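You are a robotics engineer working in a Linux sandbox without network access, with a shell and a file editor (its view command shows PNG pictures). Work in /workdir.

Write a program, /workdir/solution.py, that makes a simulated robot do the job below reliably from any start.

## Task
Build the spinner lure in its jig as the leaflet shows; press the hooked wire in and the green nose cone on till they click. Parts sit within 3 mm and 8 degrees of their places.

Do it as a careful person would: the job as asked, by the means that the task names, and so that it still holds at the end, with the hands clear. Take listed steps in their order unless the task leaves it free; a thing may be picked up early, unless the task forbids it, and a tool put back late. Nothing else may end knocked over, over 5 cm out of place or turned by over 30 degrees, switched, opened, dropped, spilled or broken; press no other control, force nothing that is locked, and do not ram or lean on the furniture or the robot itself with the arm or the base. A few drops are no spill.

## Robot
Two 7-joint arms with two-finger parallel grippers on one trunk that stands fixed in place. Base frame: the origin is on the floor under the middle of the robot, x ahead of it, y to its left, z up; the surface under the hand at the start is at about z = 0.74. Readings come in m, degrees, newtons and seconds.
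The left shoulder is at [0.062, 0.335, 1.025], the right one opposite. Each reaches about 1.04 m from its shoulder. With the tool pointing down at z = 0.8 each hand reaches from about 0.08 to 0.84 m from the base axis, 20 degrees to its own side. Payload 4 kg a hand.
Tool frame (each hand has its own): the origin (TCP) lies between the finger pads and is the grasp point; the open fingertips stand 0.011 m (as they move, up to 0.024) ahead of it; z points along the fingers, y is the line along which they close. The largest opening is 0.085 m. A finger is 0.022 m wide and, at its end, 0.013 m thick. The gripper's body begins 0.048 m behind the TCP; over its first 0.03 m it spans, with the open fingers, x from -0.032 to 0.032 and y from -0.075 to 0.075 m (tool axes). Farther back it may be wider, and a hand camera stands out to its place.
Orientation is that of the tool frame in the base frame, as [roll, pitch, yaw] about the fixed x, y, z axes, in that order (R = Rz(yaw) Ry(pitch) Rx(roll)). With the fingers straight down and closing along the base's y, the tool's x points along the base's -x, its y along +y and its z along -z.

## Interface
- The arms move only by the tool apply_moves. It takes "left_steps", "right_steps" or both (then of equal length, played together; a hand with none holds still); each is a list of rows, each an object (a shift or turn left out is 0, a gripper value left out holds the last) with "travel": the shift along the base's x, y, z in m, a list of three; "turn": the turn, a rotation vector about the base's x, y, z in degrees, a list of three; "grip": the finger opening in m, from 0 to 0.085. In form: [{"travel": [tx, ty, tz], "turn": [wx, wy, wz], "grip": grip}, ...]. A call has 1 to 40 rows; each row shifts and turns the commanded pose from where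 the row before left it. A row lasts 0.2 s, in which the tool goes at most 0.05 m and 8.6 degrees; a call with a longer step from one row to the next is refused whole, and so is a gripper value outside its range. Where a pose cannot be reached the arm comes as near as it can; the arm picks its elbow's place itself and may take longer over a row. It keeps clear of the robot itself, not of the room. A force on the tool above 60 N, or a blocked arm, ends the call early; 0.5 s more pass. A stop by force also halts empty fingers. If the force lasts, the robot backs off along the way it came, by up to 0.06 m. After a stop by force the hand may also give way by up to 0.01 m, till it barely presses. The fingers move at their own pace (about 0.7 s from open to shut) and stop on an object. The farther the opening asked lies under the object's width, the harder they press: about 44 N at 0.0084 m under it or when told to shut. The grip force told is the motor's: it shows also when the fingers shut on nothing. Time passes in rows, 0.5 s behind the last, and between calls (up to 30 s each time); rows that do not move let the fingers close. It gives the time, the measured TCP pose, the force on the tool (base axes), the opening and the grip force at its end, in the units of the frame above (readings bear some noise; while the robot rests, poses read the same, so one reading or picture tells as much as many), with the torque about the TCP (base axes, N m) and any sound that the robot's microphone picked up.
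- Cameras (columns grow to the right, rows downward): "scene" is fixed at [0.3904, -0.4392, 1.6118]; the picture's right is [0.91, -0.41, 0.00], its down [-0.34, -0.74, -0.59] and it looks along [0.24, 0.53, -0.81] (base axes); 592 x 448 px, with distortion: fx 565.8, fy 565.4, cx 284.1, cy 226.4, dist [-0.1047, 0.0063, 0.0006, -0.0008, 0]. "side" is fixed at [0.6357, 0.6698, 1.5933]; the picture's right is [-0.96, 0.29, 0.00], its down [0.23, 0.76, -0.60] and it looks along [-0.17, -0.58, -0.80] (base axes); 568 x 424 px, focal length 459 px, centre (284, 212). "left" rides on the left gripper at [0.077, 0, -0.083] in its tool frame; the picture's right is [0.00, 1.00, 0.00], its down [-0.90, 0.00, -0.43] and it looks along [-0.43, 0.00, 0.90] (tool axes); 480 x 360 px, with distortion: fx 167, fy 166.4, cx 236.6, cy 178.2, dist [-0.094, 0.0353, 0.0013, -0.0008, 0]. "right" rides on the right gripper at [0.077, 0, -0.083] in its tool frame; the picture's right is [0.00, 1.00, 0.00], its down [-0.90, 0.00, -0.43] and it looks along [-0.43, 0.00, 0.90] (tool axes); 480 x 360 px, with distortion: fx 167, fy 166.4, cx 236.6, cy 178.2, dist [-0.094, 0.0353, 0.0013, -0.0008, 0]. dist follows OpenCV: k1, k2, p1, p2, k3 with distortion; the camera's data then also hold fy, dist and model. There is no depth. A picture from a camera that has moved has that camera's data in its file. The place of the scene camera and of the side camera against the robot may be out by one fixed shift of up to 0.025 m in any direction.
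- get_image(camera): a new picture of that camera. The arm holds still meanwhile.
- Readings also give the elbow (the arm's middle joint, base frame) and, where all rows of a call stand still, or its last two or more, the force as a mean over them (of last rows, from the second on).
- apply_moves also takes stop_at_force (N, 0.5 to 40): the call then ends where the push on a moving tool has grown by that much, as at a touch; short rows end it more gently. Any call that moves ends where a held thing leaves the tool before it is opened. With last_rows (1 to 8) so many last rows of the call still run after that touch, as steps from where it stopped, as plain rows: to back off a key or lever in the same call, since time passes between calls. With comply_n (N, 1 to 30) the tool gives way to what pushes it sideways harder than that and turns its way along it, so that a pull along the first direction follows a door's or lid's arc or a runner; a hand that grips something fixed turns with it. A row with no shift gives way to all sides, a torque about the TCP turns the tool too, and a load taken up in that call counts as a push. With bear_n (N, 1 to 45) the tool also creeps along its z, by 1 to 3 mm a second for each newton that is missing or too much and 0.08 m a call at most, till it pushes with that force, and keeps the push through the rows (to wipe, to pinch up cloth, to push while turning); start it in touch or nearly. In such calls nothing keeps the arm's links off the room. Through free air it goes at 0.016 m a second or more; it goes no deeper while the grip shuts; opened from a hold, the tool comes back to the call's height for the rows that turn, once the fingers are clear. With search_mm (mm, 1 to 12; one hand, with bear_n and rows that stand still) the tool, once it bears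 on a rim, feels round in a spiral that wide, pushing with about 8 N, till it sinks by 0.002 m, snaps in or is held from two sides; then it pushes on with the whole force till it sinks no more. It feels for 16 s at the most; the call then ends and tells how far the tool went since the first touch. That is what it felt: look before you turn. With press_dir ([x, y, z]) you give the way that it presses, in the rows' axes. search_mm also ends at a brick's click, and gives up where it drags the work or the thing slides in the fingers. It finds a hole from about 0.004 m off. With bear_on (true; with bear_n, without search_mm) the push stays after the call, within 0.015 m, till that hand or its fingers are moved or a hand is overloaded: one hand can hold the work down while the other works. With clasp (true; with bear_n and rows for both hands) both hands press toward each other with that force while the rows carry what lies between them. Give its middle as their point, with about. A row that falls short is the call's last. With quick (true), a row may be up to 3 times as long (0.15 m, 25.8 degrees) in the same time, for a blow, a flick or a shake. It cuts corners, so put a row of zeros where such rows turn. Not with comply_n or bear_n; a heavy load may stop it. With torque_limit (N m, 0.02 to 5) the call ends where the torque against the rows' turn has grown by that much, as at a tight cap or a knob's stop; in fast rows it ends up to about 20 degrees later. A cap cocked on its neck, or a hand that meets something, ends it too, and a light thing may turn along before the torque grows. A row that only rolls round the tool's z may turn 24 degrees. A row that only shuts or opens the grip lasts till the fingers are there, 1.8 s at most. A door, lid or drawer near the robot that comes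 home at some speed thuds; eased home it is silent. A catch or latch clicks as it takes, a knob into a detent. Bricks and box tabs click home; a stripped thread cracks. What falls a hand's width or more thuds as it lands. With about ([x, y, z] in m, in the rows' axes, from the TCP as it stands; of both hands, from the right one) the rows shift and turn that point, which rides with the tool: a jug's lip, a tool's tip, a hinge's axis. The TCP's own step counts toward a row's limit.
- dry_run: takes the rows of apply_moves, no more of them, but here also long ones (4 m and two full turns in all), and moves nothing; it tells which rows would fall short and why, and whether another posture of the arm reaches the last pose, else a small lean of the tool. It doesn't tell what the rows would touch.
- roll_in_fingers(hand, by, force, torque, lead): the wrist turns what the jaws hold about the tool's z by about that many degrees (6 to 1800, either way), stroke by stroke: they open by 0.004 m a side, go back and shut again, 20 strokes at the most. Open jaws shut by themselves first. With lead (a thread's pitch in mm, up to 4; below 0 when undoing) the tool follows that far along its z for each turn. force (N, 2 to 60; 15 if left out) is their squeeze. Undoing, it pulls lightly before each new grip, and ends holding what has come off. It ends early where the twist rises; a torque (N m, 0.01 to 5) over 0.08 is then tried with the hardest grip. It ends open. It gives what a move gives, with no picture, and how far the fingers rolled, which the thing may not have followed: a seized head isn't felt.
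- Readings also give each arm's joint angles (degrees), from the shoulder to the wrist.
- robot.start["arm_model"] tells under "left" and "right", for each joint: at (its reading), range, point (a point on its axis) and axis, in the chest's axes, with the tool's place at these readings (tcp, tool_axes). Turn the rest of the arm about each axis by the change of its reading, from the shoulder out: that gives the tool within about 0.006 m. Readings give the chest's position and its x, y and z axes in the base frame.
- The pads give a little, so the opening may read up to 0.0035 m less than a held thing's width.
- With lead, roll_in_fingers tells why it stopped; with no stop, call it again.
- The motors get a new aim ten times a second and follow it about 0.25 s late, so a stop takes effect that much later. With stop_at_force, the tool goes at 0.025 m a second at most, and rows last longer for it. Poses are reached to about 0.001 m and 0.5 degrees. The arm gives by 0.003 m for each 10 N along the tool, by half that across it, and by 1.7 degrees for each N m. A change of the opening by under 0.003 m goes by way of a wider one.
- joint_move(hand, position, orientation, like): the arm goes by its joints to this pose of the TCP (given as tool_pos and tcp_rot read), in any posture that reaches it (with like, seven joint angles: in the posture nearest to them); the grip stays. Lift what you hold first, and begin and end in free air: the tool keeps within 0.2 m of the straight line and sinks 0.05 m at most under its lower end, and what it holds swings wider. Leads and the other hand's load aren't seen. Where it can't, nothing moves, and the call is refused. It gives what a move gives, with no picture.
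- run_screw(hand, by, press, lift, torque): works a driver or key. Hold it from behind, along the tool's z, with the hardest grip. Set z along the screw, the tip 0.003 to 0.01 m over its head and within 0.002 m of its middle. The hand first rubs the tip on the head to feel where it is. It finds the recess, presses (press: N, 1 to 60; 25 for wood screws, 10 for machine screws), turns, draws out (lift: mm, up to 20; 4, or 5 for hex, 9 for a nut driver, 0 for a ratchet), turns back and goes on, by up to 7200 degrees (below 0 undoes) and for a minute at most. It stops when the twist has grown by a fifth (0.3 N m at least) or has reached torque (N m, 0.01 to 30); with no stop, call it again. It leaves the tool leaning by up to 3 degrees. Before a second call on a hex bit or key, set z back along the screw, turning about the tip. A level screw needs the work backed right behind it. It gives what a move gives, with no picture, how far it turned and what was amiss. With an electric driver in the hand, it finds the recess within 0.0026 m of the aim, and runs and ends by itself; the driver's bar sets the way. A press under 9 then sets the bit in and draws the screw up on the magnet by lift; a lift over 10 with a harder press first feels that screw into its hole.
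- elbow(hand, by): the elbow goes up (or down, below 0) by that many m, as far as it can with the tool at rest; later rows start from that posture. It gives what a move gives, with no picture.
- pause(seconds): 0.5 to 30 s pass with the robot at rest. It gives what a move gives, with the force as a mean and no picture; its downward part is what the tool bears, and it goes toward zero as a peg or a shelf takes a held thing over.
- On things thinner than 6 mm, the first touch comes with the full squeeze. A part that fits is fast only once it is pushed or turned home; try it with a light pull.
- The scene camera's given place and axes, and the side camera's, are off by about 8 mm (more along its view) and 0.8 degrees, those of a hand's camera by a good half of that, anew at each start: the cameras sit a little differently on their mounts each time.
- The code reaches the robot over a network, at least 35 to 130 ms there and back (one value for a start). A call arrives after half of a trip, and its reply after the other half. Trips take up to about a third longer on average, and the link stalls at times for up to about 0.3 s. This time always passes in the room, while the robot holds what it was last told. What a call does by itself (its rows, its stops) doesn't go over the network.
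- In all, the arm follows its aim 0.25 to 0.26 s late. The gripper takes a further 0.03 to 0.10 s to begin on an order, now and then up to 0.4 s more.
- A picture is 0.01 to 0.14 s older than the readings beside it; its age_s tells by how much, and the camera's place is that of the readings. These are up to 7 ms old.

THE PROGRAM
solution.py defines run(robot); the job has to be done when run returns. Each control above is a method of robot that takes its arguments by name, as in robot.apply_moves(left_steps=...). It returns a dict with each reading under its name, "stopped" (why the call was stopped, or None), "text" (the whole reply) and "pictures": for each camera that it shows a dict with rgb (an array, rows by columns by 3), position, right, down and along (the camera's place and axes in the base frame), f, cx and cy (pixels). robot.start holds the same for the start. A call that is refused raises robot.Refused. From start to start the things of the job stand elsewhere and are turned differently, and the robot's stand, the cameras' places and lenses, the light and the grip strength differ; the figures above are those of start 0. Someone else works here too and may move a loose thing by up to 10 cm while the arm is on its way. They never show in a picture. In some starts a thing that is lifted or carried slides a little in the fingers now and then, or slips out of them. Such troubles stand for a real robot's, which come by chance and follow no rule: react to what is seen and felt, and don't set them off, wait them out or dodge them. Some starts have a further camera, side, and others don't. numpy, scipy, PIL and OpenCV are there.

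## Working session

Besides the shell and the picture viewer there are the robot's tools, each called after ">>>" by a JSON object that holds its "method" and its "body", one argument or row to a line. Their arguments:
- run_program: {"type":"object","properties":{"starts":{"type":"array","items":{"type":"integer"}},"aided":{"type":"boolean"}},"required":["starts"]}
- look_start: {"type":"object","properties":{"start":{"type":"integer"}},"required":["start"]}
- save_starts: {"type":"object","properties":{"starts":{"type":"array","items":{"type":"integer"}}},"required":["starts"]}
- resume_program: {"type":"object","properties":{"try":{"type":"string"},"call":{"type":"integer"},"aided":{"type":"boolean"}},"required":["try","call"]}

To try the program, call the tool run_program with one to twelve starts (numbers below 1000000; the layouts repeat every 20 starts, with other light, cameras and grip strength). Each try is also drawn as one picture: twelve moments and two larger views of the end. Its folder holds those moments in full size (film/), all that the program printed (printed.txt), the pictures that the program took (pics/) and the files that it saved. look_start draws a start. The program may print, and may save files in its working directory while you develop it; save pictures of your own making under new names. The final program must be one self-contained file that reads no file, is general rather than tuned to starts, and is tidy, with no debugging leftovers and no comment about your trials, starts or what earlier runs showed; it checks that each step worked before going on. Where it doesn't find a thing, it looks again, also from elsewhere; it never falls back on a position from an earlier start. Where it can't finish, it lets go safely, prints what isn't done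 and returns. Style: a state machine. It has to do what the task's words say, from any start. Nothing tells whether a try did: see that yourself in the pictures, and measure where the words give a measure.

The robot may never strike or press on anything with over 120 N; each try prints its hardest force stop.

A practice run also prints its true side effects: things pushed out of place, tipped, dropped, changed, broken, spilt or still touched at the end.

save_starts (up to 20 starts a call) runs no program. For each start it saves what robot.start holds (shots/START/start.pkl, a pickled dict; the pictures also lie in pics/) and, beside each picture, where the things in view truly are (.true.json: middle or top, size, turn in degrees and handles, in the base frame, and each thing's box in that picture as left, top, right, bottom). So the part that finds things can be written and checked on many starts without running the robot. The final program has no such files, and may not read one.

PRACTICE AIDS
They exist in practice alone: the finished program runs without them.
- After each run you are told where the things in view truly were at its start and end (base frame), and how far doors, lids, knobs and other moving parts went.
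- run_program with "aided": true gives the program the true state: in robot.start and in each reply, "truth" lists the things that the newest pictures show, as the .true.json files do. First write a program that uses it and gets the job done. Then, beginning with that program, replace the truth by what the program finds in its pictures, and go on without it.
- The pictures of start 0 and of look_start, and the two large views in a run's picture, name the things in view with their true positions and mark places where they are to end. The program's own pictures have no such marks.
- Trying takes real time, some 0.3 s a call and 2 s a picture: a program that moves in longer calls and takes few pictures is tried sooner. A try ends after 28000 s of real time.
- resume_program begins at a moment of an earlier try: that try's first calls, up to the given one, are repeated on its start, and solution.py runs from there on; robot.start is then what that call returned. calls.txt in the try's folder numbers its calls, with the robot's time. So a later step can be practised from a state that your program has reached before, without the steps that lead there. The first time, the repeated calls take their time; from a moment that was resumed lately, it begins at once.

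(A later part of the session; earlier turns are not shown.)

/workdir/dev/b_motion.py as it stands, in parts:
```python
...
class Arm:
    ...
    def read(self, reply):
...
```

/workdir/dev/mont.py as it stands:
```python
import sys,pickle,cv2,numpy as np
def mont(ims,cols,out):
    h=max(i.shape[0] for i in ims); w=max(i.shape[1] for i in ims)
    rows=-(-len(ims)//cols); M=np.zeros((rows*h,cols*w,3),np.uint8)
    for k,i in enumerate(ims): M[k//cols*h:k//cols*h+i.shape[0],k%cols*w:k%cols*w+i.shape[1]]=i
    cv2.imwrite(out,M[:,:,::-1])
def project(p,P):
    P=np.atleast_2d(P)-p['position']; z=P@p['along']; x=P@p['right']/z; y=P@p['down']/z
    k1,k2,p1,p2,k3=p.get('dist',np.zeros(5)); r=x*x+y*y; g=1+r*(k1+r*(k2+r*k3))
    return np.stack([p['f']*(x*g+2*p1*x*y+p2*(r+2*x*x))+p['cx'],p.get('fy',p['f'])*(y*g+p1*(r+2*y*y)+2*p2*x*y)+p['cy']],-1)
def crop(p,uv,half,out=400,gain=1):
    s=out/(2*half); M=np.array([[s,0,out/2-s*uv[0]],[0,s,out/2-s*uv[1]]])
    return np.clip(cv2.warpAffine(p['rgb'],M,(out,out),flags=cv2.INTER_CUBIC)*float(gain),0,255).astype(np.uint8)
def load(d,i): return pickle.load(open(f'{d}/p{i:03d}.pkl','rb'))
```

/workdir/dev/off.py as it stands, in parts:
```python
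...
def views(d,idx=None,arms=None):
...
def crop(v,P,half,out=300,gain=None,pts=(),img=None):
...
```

```bash
cd /workdir; ls -la dev runs; cat dev/a_base.py dev/b_motion.py
```

```text
dev:
total 80
drwxr-xr-x 2 agent agent  4096 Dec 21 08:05 .
drwxr-xr-x 8 agent agent  4096 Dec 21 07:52 ..
-rw-r--r-- 1 agent agent  2721 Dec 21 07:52 a_base.py
-rw-r--r-- 1 agent agent 12825 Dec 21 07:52 b_motion.py
-rw-r--r-- 1 agent agent  5539 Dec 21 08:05 c_view.py
-rw-r--r-- 1 agent agent  2065 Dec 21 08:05 d_fixed.py
-rw-r--r-- 1 agent agent  1624 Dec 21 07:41 e1.py
-rw-r--r-- 1 agent agent  1501 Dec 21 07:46 e2.py
-rw-r--r-- 1 agent agent  1099 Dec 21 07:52 e3.py
-rw-r--r-- 1 agent agent  1133 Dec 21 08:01 e4.py
-rw-r--r-- 1 agent agent   922 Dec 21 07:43 mont.py
-rw-r--r-- 1 agent agent  1746 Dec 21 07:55 off.py
-rw-r--r-- 1 agent agent   961 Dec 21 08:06 t1.py.txt
-rw-r--r-- 1 agent agent  2785 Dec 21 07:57 t_cal.py.txt
-rw-r--r-- 1 agent agent  2604 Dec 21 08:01 xdev.py
-rw-r--r-- 1 agent agent  3932 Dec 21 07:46 xlib.py

runs:
total 92
drwxr-xr-x 23 agent agent 4096 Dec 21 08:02 .
drwxr-xr-x  8 agent agent 4096 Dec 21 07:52 ..
drwxr-xr-x  3 agent agent 4096 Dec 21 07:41 002_start10
drwxr-xr-x  4 agent agent 4096 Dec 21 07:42 003_start10
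drwxr-xr-x  4 agent agent 4096 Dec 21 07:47 004_start10
drwxr-xr-x  4 agent agent 4096 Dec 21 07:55 005_start10
drwxr-xr-x  4 agent agent 4096 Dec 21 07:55 005_start17
drwxr-xr-x  4 agent agent 4096 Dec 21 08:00 006_start11
drwxr-xr-x  4 agent agent 4096 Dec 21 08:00 006_start5
drwxr-xr-x  4 agent agent 4096 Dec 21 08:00 006_start8
drwxr-xr-x  4 agent agent 4096 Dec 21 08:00 006_start9
drwxr-xr-x  4 agent agent 4096 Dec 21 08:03 007_start20
drwxr-xr-x  4 agent agent 4096 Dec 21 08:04 007_start22
drwxr-xr-x  4 agent agent 4096 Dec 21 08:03 007_start23
drwxr-xr-x  4 agent agent 4096 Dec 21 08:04 007_start25
drwxr-xr-x  4 agent agent 4096 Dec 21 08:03 007_start27
drwxr-xr-x  4 agent agent 4096 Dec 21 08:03 007_start28
drwxr-xr-x  4 agent agent 4096 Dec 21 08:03 007_start29
drwxr-xr-x  4 agent agent 4096 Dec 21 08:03 007_start31
drwxr-xr-x  4 agent agent 4096 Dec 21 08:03 007_start34
drwxr-xr-x  4 agent agent 4096 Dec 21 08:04 007_start36
drwxr-xr-x  4 agent agent 4096 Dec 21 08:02 007_start38
drwxr-xr-x  4 agent agent 4096 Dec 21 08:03 007_start39
import numpy as np
import cv2
from scipy import ndimage
from scipy.optimize import least_squares
from scipy.spatial.transform import Rotation

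MM = 0.001
EX, EY, UP = np.eye(3)


class Trouble(Exception):
    """A step did not work; the state machine decides how to go on."""


# ------------------------------------------------------------------ geometry

def unit(v):
    v = np.asarray(v, float)
    return v / np.maximum(np.linalg.norm(v, axis=-1, keepdims=True), 1e-12)


def norm(v):
    return np.linalg.norm(v, axis=-1)


def turn(axis, degrees):
    return Rotation.from_rotvec(unit(axis) * np.radians(degrees)).as_matrix()


def rotvec(v):
    return cv2.Rodrigues(np.asarray(v, float))[0]


def turn_between(start, end):
    """The rotation vector, in degrees, that takes one orientation to another."""
    return Rotation.from_matrix(end @ start.T).as_rotvec(degrees=True)


def angle(a, b):
    return np.degrees(np.arccos(np.clip(np.sum(unit(a) * unit(b), -1), -1, 1)))


def swing(a, b):
    """The smallest rotation that takes direction a to direction b."""
    axis = np.cross(a, b)
    return turn(axis if norm(axis) > 1e-9 else across(a), angle(a, b))


def across(v):
    return unit(np.cross(v, EX if abs(unit(v)[0]) < 0.8 else EY))


def level(heading):
    return np.array([np.cos(np.radians(heading)), np.sin(np.radians(heading)), 0.0])


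def heading_of(v):
    return np.degrees(np.arctan2(v[1], v[0]))


def frame(z, x):
    """Axes with this z, and with x as near as may be to the one given."""
    z = unit(z)
    y = unit(np.cross(z, x))
    return np.column_stack([np.cross(y, z), y, z])


def leaning(heading, tilt):
    """Tool axes with the fingers leaning toward a heading and the camera on that side."""
    return turn(UP, heading) @ turn(EY, -tilt) @ np.diag([1.0, -1.0, -1.0])


class Pose:
    def __init__(self, p, R=None):
        self.p = np.array(p, float)
        self.R = np.eye(3) if R is None else np.array(R, float)

    def __matmul__(self, other):
        return Pose(self.out(other.p), self.R @ other.R)

    def inv(self):
        return Pose(-self.p @ self.R, self.R.T)

    def out(self, points):
        return np.asarray(points) @ self.R.T + self.p

    def into(self, points):
        return (np.asarray(points) - self.p) @ self.R

    def moved(self, shift):
        return Pose(self.p + shift, self.R)

    def nudged(self, step):
        """Shifted and turned about its own origin, both along the outer axes."""
        return Pose(self.p + step[:3], rotvec(step[3:6]) @ self.R)

    @property
    def x(self):
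        return self.R[:, 0]

    @property
    def y(self):
        return self.R[:, 1]

    @property
    def z(self):
        return self.R[:, 2]


# ---------------------------------------------------------------- kinematics

LENS = Pose([0.077, 0, -0.083], frame([-0.43, 0, 0.903], EY))
HAND_BALLS = np.array(
    [[0, y, -0.05, 0.027] for y in (-0.05, 0.05)]
    + [[0, y, -0.072, 0.036] for y in (-0.02, 0.02)]
    + [[0, 0, z, 0.047] for z in (-0.11, -0.15, -0.19, -0.23, -0.27)]
    + [[0.079, 0, -0.092, 0.024], [0.055, 0, -0.115, 0.018], [-0.058, 0, -0.10, 0.025]]
    + [[0.058, y, -0.165, 0.028] for y in (-0.028, 0.028)])


def tip_reach(gap):
    """How far the fingertips stand ahead of the TCP at an opening."""
    return np.interp(gap, [0, 0.02, 0.04, 0.06, 0.085], [0.024, 0.0235, 0.022, 0.0185, 0.011])


def hand_balls(gap):
    """Balls (x, y, z, radius) in the tool frame that cover the hand."""
    fingers = [[0, side * (gap / 2 + out), tip_reach(gap) - back, radius]
               for side in (-1, 1)
               for back, out, radius in ((0.009, 0.005, 0.012), (0.027, 0.006, 0.013), (0.048, 0.012, 0.02))]
    return np.vstack([fingers, HAND_BALLS])


def spin(axis, angles):
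    """Rotations by many angles (radians) about one axis."""
    k = np.cross(np.eye(3), axis)
    angles = np.asarray(angles)[..., None, None]
    return np.eye(3) + np.sin(angles) * k + (1 - np.cos(angles)) * (k @ k)


def zyz(R, sign):
    return (np.arctan2(sign * R[..., 1, 2], sign * R[..., 0, 2]),
            sign * np.arccos(np.clip(R[..., 2, 2], -1, 1)),
            np.arctan2(sign * R[..., 2, 1], -sign * R[..., 2, 0]))


class Kinematics:
    """One arm: where its links are at given joint angles, and which angles reach a pose."""

    def __init__(self, model, chest):
        self.at = np.array(model["at"])
        self.low, self.high = np.array(model["range"]).T
        self.points = chest.out(model["point"])
        self.axes = unit(np.array(model["axis"]) @ chest.R.T)
        x, _, z = np.array(model["tool_axes"])
        self.tool = chest @ Pose(model["tcp"], frame(z, x))
        points, axes, tcp, R = (a[0] for a in self.forward(np.zeros(7)))
        self.signs = np.sign([a[2] if i % 2 == 0 else a[1] for i, a in enumerate(axes)])
        self.shoulder = np.array([*points[0, :2], points[1, 2]])
        self.upper, self.fore, self.hand = np.diff([*points[[1, 3, 5], 2], tcp[2]])
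        self.upright = R

    def forward(self, q):
        q = np.atleast_2d(q)
        R, p = np.tile(np.eye(3), (len(q), 1, 1)), np.zeros((len(q), 3))
        points, axes = [], []
        for point, axis, change in zip(self.points, self.axes, np.radians(q - self.at).T):
            points.append(R @ point + p)
            axes.append(R @ axis)
            R = R @ spin(axis, change)
            p = points[-1] - R @ point
        return np.stack(points, 1), np.stack(axes, 1), R @ self.tool.p + p, R @ self.tool.R

    def pose(self, q):
        _, _, p, R = self.forward(q)
        return Pose(p[0], R[0])

    def balls(self, q, carried):
        """Balls that cover the arm and what it carries, for each row of joint angles."""
        points, _, p, R = self.forward(q)
        links = [points[:, a] + t * (points[:, a + 2] - points[:, a])
                 for a in (1, 3) for t in (0.2, 0.4, 0.6, 0.8, 1.0)]
        centres = np.concatenate([p[:, None] + carried[:, :3] @ R.transpose(0, 2, 1), np.stack(links, 1)], 1)
        return centres, np.r_[carried[:, 3], np.full(len(links), 0.06)]

    def postures(self, pose):
        """Joint angles that about reach a pose, with a cost for each, the easiest first."""
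        reach = pose.p - self.hand * pose.z - self.shoulder
        length = norm(reach)
        bend = (length ** 2 - self.upper ** 2 - self.fore ** 2) / (2 * self.upper * self.fore)
        if not -0.75 < bend < 0.92:
            return np.zeros((0, 7)), np.zeros(0)
        bend = np.arccos(bend)
        swivel = np.arange(-80.0, 81.0, 8.0)
        along = (self.upper ** 2 - self.fore ** 2 + length ** 2) / (2 * length)
        raised = spin(unit(reach), np.radians(swivel)) @ frame(reach, UP)[:, 0]
        elbow = along * unit(reach) + np.sqrt(self.upper ** 2 - along ** 2) * raised
        hinge = unit(np.cross(elbow, reach))
        upper = np.stack([np.cross(hinge, unit(elbow)), hinge, unit(elbow)], -1)
        wrist = (upper @ spin(EY, bend)).transpose(0, 2, 1) @ pose.R @ self.upright.T
        q = np.vstack([np.stack([*zyz(upper, 1), np.full(len(swivel), bend), *zyz(wrist, sign)], -1)
                       for sign in (1, -1)])
        q = np.degrees(q) * self.signs
        margin = np.minimum(q - self.low, self.high - q)
        outward = -20 * np.sign(self.shoulder[1])
        cost = (np.sum(np.clip(1 - margin / 35, 0, None) ** 2, 1) * 3
                + 3 * np.clip(1 - np.abs(q[:, 5]) / 35, 0, None) ** 2
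                + 2 * np.clip(1 - np.abs(q[:, 1]) / 20, 0, None) ** 2
                + ((np.tile(swivel, 2) - outward) / 60) ** 2)
        order = [i for i in np.argsort(cost) if margin[i].min() > 7]
        return q[order], cost[order]

    def refined(self, q, pose):
        """The joint angles near q that reach the pose exactly, or None."""
        q = np.array(q, float)
        for _ in range(12):
            points, axes, p, R = (a[0] for a in self.forward(q))
            error = np.r_[pose.p - p, 0.3 * np.radians(turn_between(R, pose.R))]
            if norm(error) < 0.3 * MM:
                return q if np.all((q > self.low + 3) & (q < self.high - 3)) else None
            J = np.vstack([np.cross(axes, p - points).T, 0.3 * axes.T])
            q += np.degrees(J.T @ np.linalg.solve(J @ J.T + 1e-4 * np.eye(6), error))
        return None


# ------------------------------------------------------------------ obstacles

class Room:
    """What the arms have to keep clear of: the table, and boxes that stand on it."""

    def __init__(self, table_z):
        self.table_z = table_z
        self.boxes = {}

    def put(self, name, pose, size):
        self.boxes[name] = (pose, np.asarray(size) / 2)

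    def distance(self, points, skip=()):
        least = points[..., 2] - self.table_z
        for name, (pose, half) in self.boxes.items():
            if name not in skip:
                over = np.abs(pose.into(points)) - half
                least = np.minimum(least, norm(np.maximum(over, 0)) + np.minimum(over.max(-1), 0))
        return least


# --------------------------------------------------------------------- motion

class Arm:
    """One arm with its gripper: planned moves, straight moves and the latest readings."""

    def __init__(self, robot, side, room):
        start = robot.start
        self.robot, self.side, self.room, self.other = robot, side, room, None
        chest = Pose(start["chest position"], np.array(start["chest axes"]).T)
        self.kin = Kinematics(start["arm_model"][side], chest)
        self.load = np.zeros((0, 4))
        self.lens = LENS
        self.read(start)
        self.aim = self.pose

    def read(self, reply):
        side = self.side
        self.reply = reply
        self.pose = Pose(reply[side + "_tool_pos"],
                         Rotation.from_euler("xyz", reply[side + "_tcp_rot"], degrees=True).as_matrix())
        self.q = np.array(reply[side + "_joint angles"])
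        self.gap = reply[side + "_finger_gap"]
        self.force = np.array(reply[side + "_wrist_force"])
        return reply

    def balls(self, q, gap=None):
        return self.kin.balls(q, np.vstack([hand_balls(self.gap if gap is None else gap), self.load]))

    def clearance(self, q):
        """The room left round the arm at each row of joint angles."""
        centres, radii = self.balls(q)
        others, other_radii = self.other.balls(self.other.q)
        to_arm = (norm(centres[:, :, None] - others[0]) - other_radii).min(-1) - 0.01
        to_post = norm(centres[..., :2] - [-0.02, 0]) - 0.06
        return (np.minimum(self.room.distance(centres), np.minimum(to_arm, to_post)) - radii).min(-1)

    def posture(self, pose, margin=0.008, near=None):
        """The easiest free posture for a pose, and its cost; (None, inf) where there is none."""
        options, costs = self.kin.postures(pose)
        if near is not None and len(options):
            costs = costs + norm(options - near) / 120
        for i in np.argsort(costs)[:12]:
            q = self.kin.refined(options[i], pose)
            if q is not None and self.clearance(q)[0] > margin:
                return q, costs[i]
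        return None, np.inf

    def way_is_free(self, start, end):
        steps = np.linspace(0, 1, 3 + int(np.abs(end - start).max() / 2))
        q = start + steps[:, None] * (end - start)
        free = self.clearance(q)
        tcp = self.kin.forward(q)[2]
        needed = np.minimum(free[0] + 0.1 * norm(tcp - tcp[0]), free[-1] + 0.1 * norm(tcp - tcp[-1])) - 0.003
        return bool(np.all(free > np.minimum(needed, 0.025)))

    def route(self, goal):
        """Joint angles to pass through on a free way to the goal."""
        if self.way_is_free(self.q, goal):
            return [goal]

        def raised(q, rise):
            pose = self.kin.pose(q)
            inward = unit((self.kin.shoulder - pose.p) * [1, 1, 0])
            return self.kin.refined(q, pose.moved(rise * (UP + 0.4 * inward)))

        for rise in (0.04, 0.08, 0.14, 0.22):
            first, last = raised(self.q, rise), raised(goal, rise)
            for stops in ([raised((self.q + goal) / 2, rise)], [first], [last], [first, last]):
                if all(q is not None for q in stops) and self.route_is_free([*stops, goal]):
                    return [*stops, goal]
        random = np.random.default_rng(0)
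        ends = [raised(q, 0.08) for q in (self.q, goal)]
        first, last = ([] if q is None else [q] for q in ends)
        for _ in range(150):
            via = self.q + random.uniform(0.2, 0.8) * (goal - self.q) + random.normal(0, 25, 7)
            via = np.clip(via, self.kin.low + 15, self.kin.high - 15)
            if self.clearance(via)[0] > 0.03 and self.route_is_free([*first, via, *last, goal]):
                return [*first, via, *last, goal]
        raise Trouble(f"the {self.side} arm has no free way")

    def route_is_free(self, stops):
        return all(self.way_is_free(a, b) for a, b in zip([self.q, *stops], stops))

    def go(self, pose, q=None):
        """Go to a pose by the joints, along a way that is free."""
        if q is None:
            q, _ = self.posture(pose, near=self.q)
        if q is None:
            raise Trouble(f"the {self.side} arm does not reach {np.round(pose.p, 3)}")
        stops = self.route(q)
        for stop in stops:
            self.joint_leg(stop, pose if stop is stops[-1] else self.kin.pose(stop))

    def joint_leg(self, q, pose, depth=0):
        """One joint move, halved where the tool would stray far from a straight line."""
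        tcp = self.kin.forward(self.q + np.linspace(0, 1, 9)[:, None] * (q - self.q))[2]
        strays = norm(tcp - np.linspace(tcp[0], tcp[-1], 9)).max() > 0.15
        sinks = tcp[:, 2].min() < min(tcp[0, 2], tcp[-1, 2]) - 0.035
        if depth >= 3 or not (strays or sinks):
            try:
                reply = self.read(self.robot.joint_move(
                    hand=self.side, position=pose.p.tolist(), like=q.tolist(),
                    orientation=Rotation.from_matrix(pose.R).as_euler("xyz", degrees=True).tolist()))
                self.aim = self.pose if reply["stopped"] else pose
                if norm(self.pose.p - pose.p) > 0.01:
                    raise Trouble(f"the {self.side} arm was stopped: {reply['stopped']}")
                return
            except self.robot.Refused as refusal:
                if depth >= 3:
                    raise Trouble(f"the {self.side} arm's move was refused: {refusal}")
        middle = (self.q + q) / 2
        self.joint_leg(middle, self.kin.pose(middle), depth + 1)
        self.joint_leg(q, pose, depth + 1)

    def rows(self, rows, **options):
        return self.read(self.robot.apply_moves(**{self.side + "_steps": rows}, **options))

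    def line(self, pose, step=0.03, **options):
        """Go straight to a pose. Tells whether the move was stopped on the way."""
        shift, rotation = pose.p - self.aim.p, turn_between(self.aim.R, pose.R)
        count = int(min(40, max(1, np.ceil(norm(shift) / step), np.ceil(norm(rotation) / 6))))
        reply = self.rows([{"travel": (shift / count).tolist(), "turn": (rotation / count).tolist()}] * count,
                          **options)
        arrived = not reply["stopped"] and norm(self.pose.p - pose.p) < 0.012
        self.aim = pose if arrived else self.pose
        return not arrived

    def grip(self, opening):
        self.rows([{"grip": float(np.clip(opening, 0, 0.085))}])

    def look(self):
        return View(self.robot.get_image(camera=self.side)["pictures"][self.side], self)
```

```bash
cd /workdir; cat dev/c_view.py dev/d_fixed.py dev/xdev.py dev/off.py dev/e4.py
```

```text
# -------------------------------------------------------------------- cameras

class View:
    """A picture with its camera's model. A hand's camera sits where its arm's lens says."""

    def __init__(self, picture, arm=None):
        self.rgb = picture["rgb"].astype(np.float32)
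        self.focal = np.array([picture["f"], picture.get("fy", picture["f"])])
        self.centre = np.array([picture["cx"], picture["cy"]])
        self.dist = np.array(picture.get("dist", np.zeros(5)), float)
        self.given = Pose(picture["position"], frame(picture["along"], picture["right"]))
        self.arm, self.free = arm, (None, None)
        if arm is not None:
            self.tool, self.gap = arm.pose, arm.gap

    @property
    def camera(self):
        return self.given if self.arm is None else self.tool @ self.arm.lens

    def distorted(self, xy):
        k1, k2, p1, p2, k3 = self.dist
        x, y = xy[..., 0], xy[..., 1]
        r = x * x + y * y
        gain = 1 + r * (k1 + r * (k2 + r * k3))
        return np.stack([x * gain + 2 * p1 * x * y + p2 * (r + 2 * x * x),
                         y * gain + p1 * (r + 2 * y * y) + 2 * p2 * x * y], -1)

    def project(self, points, camera=None):
        local = (camera or self.camera).into(points)
        xy = local[..., :2] / np.maximum(local[..., 2:], 1e-4)
        return self.distorted(np.clip(xy, -2.2, 2.2)) * self.focal + self.centre

    def rays(self, pixels):
        target = (np.asarray(pixels, float) - self.centre) / self.focal
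        xy = target.copy()
        for _ in range(12):
            xy += 0.8 * (target - self.distorted(xy))
        return unit(np.concatenate([xy, np.ones_like(xy[..., :1])], -1) @ self.camera.R.T)

    def on_plane(self, pixels, z):
        rays, origin = self.rays(pixels), self.camera.p
        return origin + rays * (z - origin[2]) / np.minimum(rays[..., 2:], -1e-6)

    def hand_mask(self):
        """The pixels that the camera's own hand covers."""
        half, tip = self.gap / 2, tip_reach(self.gap)
        pieces = [[(0.038, y, z) for y in (-0.04, 0.04) for z in (-0.052, -0.085)]]
        for s in (-1, 1):
            pieces.append([(x, s * (half + y), tip - z) for x in (-0.011, 0.011) for y in (0, 0.008) for z in (0, 0.04)]
                          + [(x, s * (half + 0.015), tip - 0.03) for x in (-0.009, 0.009)])
            pieces.append([(x, s * (half + y), tip - z) for x in (-0.014, 0.019)
                           for y, z in ((0.002, 0.04), (0.014, 0.035), (0.03, 0.05))]
                          + [(0.02, s * y, -0.07) for y in (0.004, 0.05)] + [(0.0, s * 0.075, -0.06)])
        mask = np.zeros(self.rgb.shape[:2], np.uint8)
        for piece in pieces:
            corners = self.project(np.array(piece), self.arm.lens)
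            cv2.fillConvexPoly(mask, cv2.convexHull(np.round(corners).astype(np.int32)), 1)
        return mask

    def sees(self, points, margin=3):
        """Which points lie in the picture and are not behind the hand."""
        key = (margin, self.arm.lens)
        if self.free[0] != key:
            hidden = cv2.dilate(self.hand_mask(), np.ones((2 * margin + 1,) * 2, np.uint8))
            hidden[:3], hidden[-3:], hidden[:, :3], hidden[:, -3:] = 1, 1, 1, 1
            self.free = (key, 1.0 - hidden.astype(np.float32))
        local = self.camera.into(points)
        ahead = (local[..., 2] > 0.02) & (norm(local[..., :2]) < 2.1 * local[..., 2])
        return ahead & (sample(self.free[1], self.project(points)) > 0.99)


def sample(image, pixels):
    """The picture's values at any places, between its pixels too."""
    flat = np.asarray(pixels, np.float32).reshape(-1, 2)
    padded = np.resize(flat, (-(-len(flat) // 512), 512, 2))
    values = cv2.remap(image, padded, None, cv2.INTER_LINEAR, borderMode=cv2.BORDER_REPLICATE)
    return values.reshape(-1, *image.shape[2:])[:len(flat)].reshape(*np.shape(pixels)[:-1], *image.shape[2:])


def outline_normals(view, points, tangents, outward):
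    """An outline's pixels, and the outward normals there, in a picture."""
    pixels = view.project(points)
    normals = unit(view.project(points + 1e-4 * tangents) - pixels)[:, ::-1] * [1, -1]
    side = np.sum(normals * (view.project(points + 1e-4 * outward) - pixels), 1)
    return pixels, normals * np.where(side < 0, -1, 1)[:, None]


def profiles(image, pixels, normals, reach):
    """The picture along each normal in half pixels, smoothed a little along the outline."""
    steps = np.arange(-reach, reach + 0.01, 0.5)
    lines = pixels[:, None] + steps[:, None] * normals[:, None]
    sideways = normals[:, None, ::-1] * [0.7, -0.7]
    return steps, np.mean([sample(image, lines + k * sideways) for k in (-1, 0, 1)], 0)


def peaks(steps, scores):
    """Where each row of scores is highest, between the steps too, and how high it is."""
    best = np.clip(scores.argmax(1), 1, scores.shape[1] - 2)
    a, b, c = (scores[np.arange(len(best)), best + k] for k in (-1, 0, 1))
    shift = np.clip(0.5 * (a - c) / np.minimum(a - 2 * b + c, -1e-9), -1, 1)
    return steps[best] + shift * (steps[1] - steps[0]), b


def falling_edges(image, pixels, normals, reach):
    """The places near an outline where a picture falls most steeply outward, and by how much."""
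    steps, values = profiles(image, pixels, normals, reach + 1.5)
    fall = values[:, :-6] + values[:, 1:-5] + values[:, 2:-4] - values[:, 4:-2] - values[:, 5:-1] - values[:, 6:]
    offsets, strength = peaks(steps[3:-3], fall / 3)
    return pixels + offsets[:, None] * normals, strength


# -------------------------------------------------- the board and the cameras

BOARD_SIZE = np.array([0.22, 0.32, 0.009])


def rectangle(size, count):
    """Points round a level rectangle, with their tangents and outward normals."""
    spread = np.linspace(-0.47, 0.47, count)[:, None]
    sides = [(EX, EY), (EY, EX), (-EX, EY), (-EY, EX)]
    points = np.vstack([(out / 2 + spread * along) * [*size[:2], 0] for out, along in sides])
    return points, np.repeat([s[1] for s in sides], count, 0), np.repeat([s[0] for s in sides], count, 0)


def calibrate(arm, views, board):
    """Fit the board's top and the lens's place on the hand to the board's edges in several views."""
    points, tangents, outward = rectangle(BOARD_SIZE, 40)
    prior = np.r_[np.full(3, 0.006), np.full(3, 0.012), 0.5]

    def model(x):
        return board.nudged([*x[:3], 0, 0, x[3]]), LENS.nudged(x[4:10])

    x = np.zeros(11)
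    for reach in (12, 8, 4, 2.5, 2):
        top, arm.lens = model(x)
        found = []
        for view in views:
            spots, out = top.out(points), outward @ top.R.T
            keep = np.flatnonzero(view.sees(spots, 3 + int(reach)) & (np.sum((view.camera.p - spots) * out, 1) < 0.01))
            if len(keep):
                pixels, normals = outline_normals(view, spots[keep], tangents[keep] @ top.R.T, out[keep])
                edges, strength = falling_edges(view.rgb[..., 0] - view.rgb[..., 2], pixels, normals, reach)
                good = strength > 0.4 * np.median(strength)
                found.append((view, keep[good], edges[good], normals[good]))

        def misfit(x):
            top, lens = model(x)
            return np.concatenate([np.sum((view.project(top.out(points[keep]), view.tool @ lens) - edges) * normals, 1)
                                   + x[10] for view, keep, edges, normals in found] + [0.3 * x[4:] / prior])

        x = least_squares(misfit, x, loss="cauchy", f_scale=max(0.3, reach / 8), x_scale=1e-3, max_nfev=25).x
    top, arm.lens = model(x)
    return top, np.median(np.abs(misfit(x))), x


import pickle, time as _time
np.set_printoptions(precision=4, suppress=True, linewidth=200)
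class Spy:
    "records calls, pictures and truth"
    def __init__(s, robot, verbose=False):
        s._r = robot; s.start = robot.start; s.Refused = robot.Refused; s.truth = {}; s.n = 0; s.verbose = verbose; s.tag=''
        s._t(robot.start); s.last = robot.start; s.wall={}
    def _t(s, o):
        for t in o.get('truth', []) or []: s.truth[t['name']] = t
    def __getattr__(s, name):
        f = getattr(s._r, name)
        def g(**k):
            t0=_time.time(); o = f(**k); s._t(o); w=s.wall.setdefault(name,[0,0]); w[0]+=1; w[1]+=_time.time()-t0
            if 'left_tool_pos' in o: s.last = o
            if name == 'get_image':
                p = dict(o['pictures'][k['camera']]); p['cam'] = k['camera']; p['tag'] = s.tag
                p['read'] = {a: v for a, v in s.last.items() if a not in ('pictures', 'arm_model', 'text', 'truth')}
                p['truth'] = dict(s.truth)
                pickle.dump(p, open('p%03d.pkl' % s.n, 'wb')); s.n += 1
            return o
        return g
def setup(robot):
    spy = Spy(robot); room = Room(0.74)
    L, R = Arm(spy, 'left', room), Arm(spy, 'right', room); L.other, R.other = R, L
    return spy, room, L, R
def truth_room(spy, room):
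    T = spy.truth
    if 'lure leaflet' in T:
        t = T['lure leaflet']; f = level(t['yaw'] + 90); b = np.array([*t['centre'][:2], 0.74]) - f * 0.0965
        Rl = turn(UP, t['yaw'] + 90) @ turn(EY, 28)
        room.put('leaflet', Pose(b + Rl @ [0.1, 0, 0.15], Rl), [0.2, 0.44, 0.32])
    t = T['lure jig']; room.put('jig', Pose(t['centre'], turn(UP, t['yaw'])), t['size'])
    t = T['lure parts board']; b = Pose([*t['centre'][:2], 0.7445], turn(UP, t['yaw'])); room.put('board', b, [.32,.22,.009])
    room.put('holder', b @ Pose([-.105,.055,.02]), [.05,.025,.04])
def eye_pose(target, dist, heading, tilt, off=0):
    R = leaning(heading, tilt)
    d = R @ LENS.R @ np.array([0, -np.sin(np.radians(off)), np.cos(np.radians(off))])
    return Pose(np.array(target) - d * dist - R @ LENS.p, R)
def log(*a):
    with open('log.txt','a') as f: print(*a,file=f)
def best_view(a,target,dist,headings,tilts,off=5):
    C=[]
    for hd in headings:
        for t in tilts:
            P=eye_pose(target,dist,hd,t,off); q,c=a.posture(P,near=a.q,margin=0.012)
            if q is not None: C.append((c,hd,t,P,q))
    if not C: log('no view',target,headings,tilts); return None
    c,hd,t,P,q=min(C,key=lambda z:z[0]); a.go(P,q); log(a.side,a.robot.tag,hd,t,'%.1f'%c,np.round(q),a.reply['time']); return a.look()
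import pickle,glob,os,sys,time
from mont import mont
import mont as M
for f in sorted(glob.glob('/workdir/dev/[a-w]_*.py'))+['/workdir/dev/xdev.py']: exec(compile(open(f).read(),f,'exec'))
class FakeArm:
    def __init__(s,side): s.side=side; s.lens=LENS
def views(d,idx=None,arms=None):
    d=glob.glob('/workdir/runs/'+d+'*')[0]
    arms=arms or {s:FakeArm(s) for s in ('left','right')}; out=[]
    fs=sorted(glob.glob(d+'/p[0-9]*.pkl'))
    for i,f in enumerate(fs):
        if idx is not None and i not in idx: continue
        p=pickle.load(open(f,'rb')); a=arms.get(p['cam'])
        if a is not None:
            r=p['read']; a.pose=Pose(r[a.side+'_tool_pos'],Rotation.from_euler('xyz',r[a.side+'_tcp_rot'],degrees=True).as_matrix()); a.gap=r[a.side+'_finger_gap']
        v=View(p,a); v.tag=p['tag']; v.truth=p['truth']; v.cam=p['cam']; v.read=p['read']; v.i=i; v.age=p.get('age_s'); out.append(v)
    return out
def crop(v,P,half,out=300,gain=None,pts=(),img=None):
    "half in metres round P"
    uv=v.project(np.array(P,float)); hp=half*v.focal[0]/max(v.camera.into(np.array(P,float))[2],0.02)
    s=out/(2*hp); A=np.array([[s,0,out/2-s*uv[0]],[0,s,out/2-s*uv[1]]])
    im=cv2.warpAffine(v.rgb if img is None else img,A,(out,out),flags=cv2.INTER_CUBIC)
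    if gain is None: gain=150/max(np.percentile(v.rgb.max(-1),70),30)
    im=np.ascontiguousarray(np.clip(im*gain,0,255).astype(np.uint8))
    if im.ndim==2: im=np.dstack([im]*3).copy()
    for k,Q in enumerate(pts):
        Q=np.atleast_2d(Q); q=v.project(Q) if Q.shape[1]==3 else Q
        for a in q*s+A[:,2]:
            if np.all(np.abs(a)<1e4): cv2.circle(im,(int(a[0]*16),int(a[1]*16)),12,[(255,0,255),(0,255,255),(0,255,0),(255,255,0)][k%4],-1,cv2.LINE_AA,4)
    return im
def run(robot):
    spy, room, L, R = setup(robot)
    pickle.dump(robot.start,open('start.pkl','wb'))
    spy.tag='start'; L.look(); R.look()
    truth_room(spy, room)
    B = np.array(spy.truth['lure parts board']['centre']); B[2]=0.745
    spy.tag='rcal'
    if L.pose.p[1]<B[1]+0.2: L.go(Pose([0.38,B[1]+0.25,1.08],L.pose.R))
    truth_room(spy, room)
    best_view(R,B+[0,-.13,0],.24,[150,120],[15,5],10)
    best_view(R,B+[0,-.10,0],.22,[90,75],[50,45],10)
    best_view(R,B+[0,-.15,0],.22,[30,45,60],[25,15],10)
    R.go(Pose([0.36,B[1]-0.62,0.98],leaning(70,20)))
    truth_room(spy, room)
    spy.tag='survey'
    for dy in (0.13,0.0,-0.15):
        best_view(L,B+[0,dy,0],.26,[-90,-80,-100],[25,20],18)
    best_view(L,B+[0,-.08,0],.26,[-20,-30],[45,35,25,15],10)
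    best_view(L,B+[0,.08,0],.24,[30,10,-10],[10,0,20],15)
    for n in ['hooked wire','lure skirt','brass lure body','red bead','lure propeller','yellow bead','nose cone']:
        c=np.array(spy.truth[n]['centre']); spy.tag=n
        v=best_view(L,c,.155,range(-120,61,20),[37],-5)
        v=best_view(L,c,.14,range(-120,61,20),[0,5,-5],0)
    log(spy.wall)
```

```bash
cd /workdir/dev; cat mont.py t_cal.py.txt t1.py.txt; ls ../runs/007_start20 ../start0/pics; ls ../v | tail -30
```

```text
import sys,pickle,cv2,numpy as np
def mont(ims,cols,out):
    h=max(i.shape[0] for i in ims); w=max(i.shape[1] for i in ims)
    rows=-(-len(ims)//cols); M=np.zeros((rows*h,cols*w,3),np.uint8)
    for k,i in enumerate(ims): M[k//cols*h:k//cols*h+i.shape[0],k%cols*w:k%cols*w+i.shape[1]]=i
    cv2.imwrite(out,M[:,:,::-1])
def project(p,P):
    P=np.atleast_2d(P)-p['position']; z=P@p['along']; x=P@p['right']/z; y=P@p['down']/z
    k1,k2,p1,p2,k3=p.get('dist',np.zeros(5)); r=x*x+y*y; g=1+r*(k1+r*(k2+r*k3))
    return np.stack([p['f']*(x*g+2*p1*x*y+p2*(r+2*x*x))+p['cx'],p.get('fy',p['f'])*(y*g+p1*(r+2*y*y)+2*p2*x*y)+p['cy']],-1)
def crop(p,uv,half,out=400,gain=1):
    s=out/(2*half); M=np.array([[s,0,out/2-s*uv[0]],[0,s,out/2-s*uv[1]]])
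    return np.clip(cv2.warpAffine(p['rgb'],M,(out,out),flags=cv2.INTER_CUBIC)*float(gain),0,255).astype(np.uint8)
def load(d,i): return pickle.load(open(f'{d}/p{i:03d}.pkl','rb'))
exec(open('off.py').read())
def sample(img,uv):
    return ndimage.map_coordinates(img,[uv[...,1],uv[...,0]],order=3,mode='nearest',prefilter=False)
def edges(v,P,T,N,reach,cam=None):
    uv=v.project(P,cam); t=unit(v.project(P+T*1e-4,cam)-uv); n=np.stack([t[:,1],-t[:,0]],1)
    n*=np.sign(np.sum(n*(v.project(P+N*1e-4,cam)-uv),1))[:,None]
    s=np.arange(-reach-1,reach+1.01,0.25)
    g=(v.rgb.mean(-1)/255)**GAM
    prof=np.mean([sample(g,uv[:,None]+s[:,None]*n[:,None]+k*t[:,None]) for k in (-1,0,1)],0)
    d=prof[:,4:]-prof[:,:-4]; ss=s[2:-2]
    k=np.clip(d.argmax(1),2,d.shape[1]-3); i=np.arange(len(k)); a,b,c=d[i,k-2],d[i,k],d[i,k+2]
    off=ss[k]+0.5*np.clip(0.5*(a-c)/np.minimum(a-2*b+c,-1e-9),-1,1)
    return uv+off[:,None]*n,n,b
def rect(a,b,k=20):
    t=np.linspace(-.92,.92,k); P=[];T=[];N=[]
    for s in (-1,1):
        P+=[[u*a,s*b,0] for u in t]+[[s*a,u*b,0] for u in t]; T+=[[1,0,0]]*k+[[0,1,0]]*k; N+=[[0,s,0]]*k+[[s,0,0]]*k
    return np.array(P),np.array(T,float),np.array(N,float)
GAM=1
for run,J in (('005_start10',[.51,-.215,.752]),('005_start17',[.51,-.315,.752])):
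  V=views(run)
  for mode in ("tool","given"):
    P0,T,N=rect(.045,.06)
    nv=len(V); x=np.zeros(13+(6*nv if mode=='free' else 0))
    def cam(i,x):
        v=V[i]; base=v.tool@LENS if mode!='given' else v.given
        c=base@Pose(x[4:7],rotvec(x[7:10]))
        if mode=='free': c=c.nudged(x[13+6*i:19+6*i])
        return c
    def pts(x): return Pose(J+x[:3],rotvec([0,0,x[3]])).out(P0)
    for reach in (12,12,8,6,4,2,2):
        obs=[]
        for i,v in enumerate(V):
            c=cam(i,x); P=pts(x); m=np.sum((c.p-P)*N,1)<-0.004
            m&=~((np.abs(P0[:,0])<0.022)&(np.abs(c.p[1]-J[1])>0.06))
            e,n,st=edges(v,P[m],T[m],N[m],reach,c); obs.append((m,e,n))
        def res(x):
            P=pts(x); r=[]
            for i,(v,(m,e,n)) in enumerate(zip(V,obs)):
                uv=(v.project(P[m],cam(i,x))-v.centre)*(1+x[11])+v.centre
                r.append(np.sum((uv-e)*n,1)+x[10])
            r.append([x[11]*1000,x[12]])
            if mode=='free': r.append((x[13:].reshape(-1,6)/[.001,.001,.001,.001,.001,.001]).ravel()*0.15)
            return np.concatenate(r)
        s=least_squares(res,x,loss='soft_l1',f_scale=0.3,x_scale=1e-3); x=s.x
    r=res(x); print(run,mode,'jig',x[:4]*1000,'cam',x[4:7]*1000,np.degrees(x[7:10]),'bias',x[10],'mad',np.median(np.abs(r)))
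    if mode=='free':
        for i,v in enumerate(V): print(x[13+6*i:16+6*i]*1000,(v.given.p-(v.tool@LENS).p)*1000, turn_between((v.tool@LENS).R,v.given.R))
    k=0
    for i,(m,e,n) in enumerate(obs):
        rr=r[k:k+len(e)]; k+=len(e); side=(np.arange(80)//20)[m]
        if mode=='tool': print('   ',i,' '.join('%d:%5.2f/%.2f'%(s,rr[side==s].mean(),rr[side==s].std()) for s in set(side)))
exec(open('off.py').read())
src=open('d_fixed.py').read()
src=src.replace("np.full(3, 0.012), 0.5]","np.full(3, 0.012), 0.5, FS, CS, CS, KS]").replace("x = np.zeros(11)","x = np.zeros(15)").replace("(view.project(top.out(points[keep]), view.tool @ lens) - edges)","(intr(view,view.project(top.out(points[keep]), view.tool @ lens),x) - edges)")
exec(src)
def intr(v,uv,x):
    d=uv-v.centre; return v.centre+d*(1+x[11]+x[14]*np.sum(d*d,1,keepdims=True)/167**2)+x[12:14]
for d in sorted(glob.glob('../runs/007*')):
    d=os.path.basename(d); V=views(d); t=V[-1].truth['lure parts board']; B=Pose([*t['centre'][:2],.749],turn(UP,t['yaw']+90))
    W=[v for v in V if v.cam=='left']; a=W[0].arm; s=d[-2:]
    for FS,CS,KS in((1e-6,1e-4,1e-6),(0.02,3,0.02)):
        top,mad,x=calibrate(a,W,B); s+=' | mad %.3f z %.1f lens %s bias %.2f f %.4f c %.1f %.1f k %.4f'%(mad,x[2]*1000,np.round(x[4:7]*1000,1),x[10],*x[11:])
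    print(s,W[0].focal,W[0].centre,W[0].dist[:2])
../runs/007_start20:
calls.txt
film
film.png
log.txt
p000.pkl
p001.pkl
p002.pkl
p003.pkl
p004.pkl
p005.pkl
p006.pkl
p007.pkl
p008.pkl
p009.pkl
p010.pkl
p011.pkl
p012.pkl
p013.pkl
p014.pkl
p015.pkl
p016.pkl
p017.pkl
p018.pkl
p019.pkl
p020.pkl
p021.pkl
p022.pkl
p023.pkl
pics
printed.txt
solution.py
start.pkl

../start0/pics:
000_left.json
000_left.png
000_right.json
000_right.png
000_scene.json
000_scene.png
000_side.json
000_side.png
a.png
b.png
c.png
m0.png
m12.png
m16.png
m4.png
m8.png
```

View /workdir/start0/pics/000_scene.png

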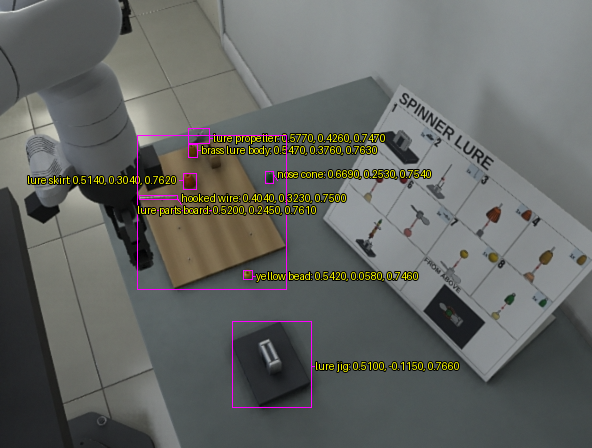

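```bash
cd /workdir/dev; sed -i 's/self.centre = np.array(\[picture\["cx"\], picture\["cy"\]\])/self.centre = np.array([picture["cx"], picture["cy"]]) - 0.5/' c_view.py; cat > /tmp/t.py <<'E'
exec(open('off.py').read())
ims=[]
for run in ('007_start20','007_start22','007_start23'):
    V=views(run)
    for v in V[12:]:
        t=v.truth[v.tag]; ims.append(crop(v,t['centre'],0.032 if 'prop' in v.tag else 0.022,out=250))
mont(ims,6,'../v/a.png')
mont([np.clip(v.rgb,0,255).astype(np.uint8) for v in views('007_start20')[:12]],3,'../v/b.png')
E
python3 /tmp/t.py
```

```text
Traceback (most recent call last):
  File "/tmp/t.py", line 1, in <module>
    exec(open('off.py').read())
    ~~~~^^^^^^^^^^^^^^^^^^^^^^^
  File "<string>", line 2, in <module>
ModuleNotFoundError: No module named 'mont'
```

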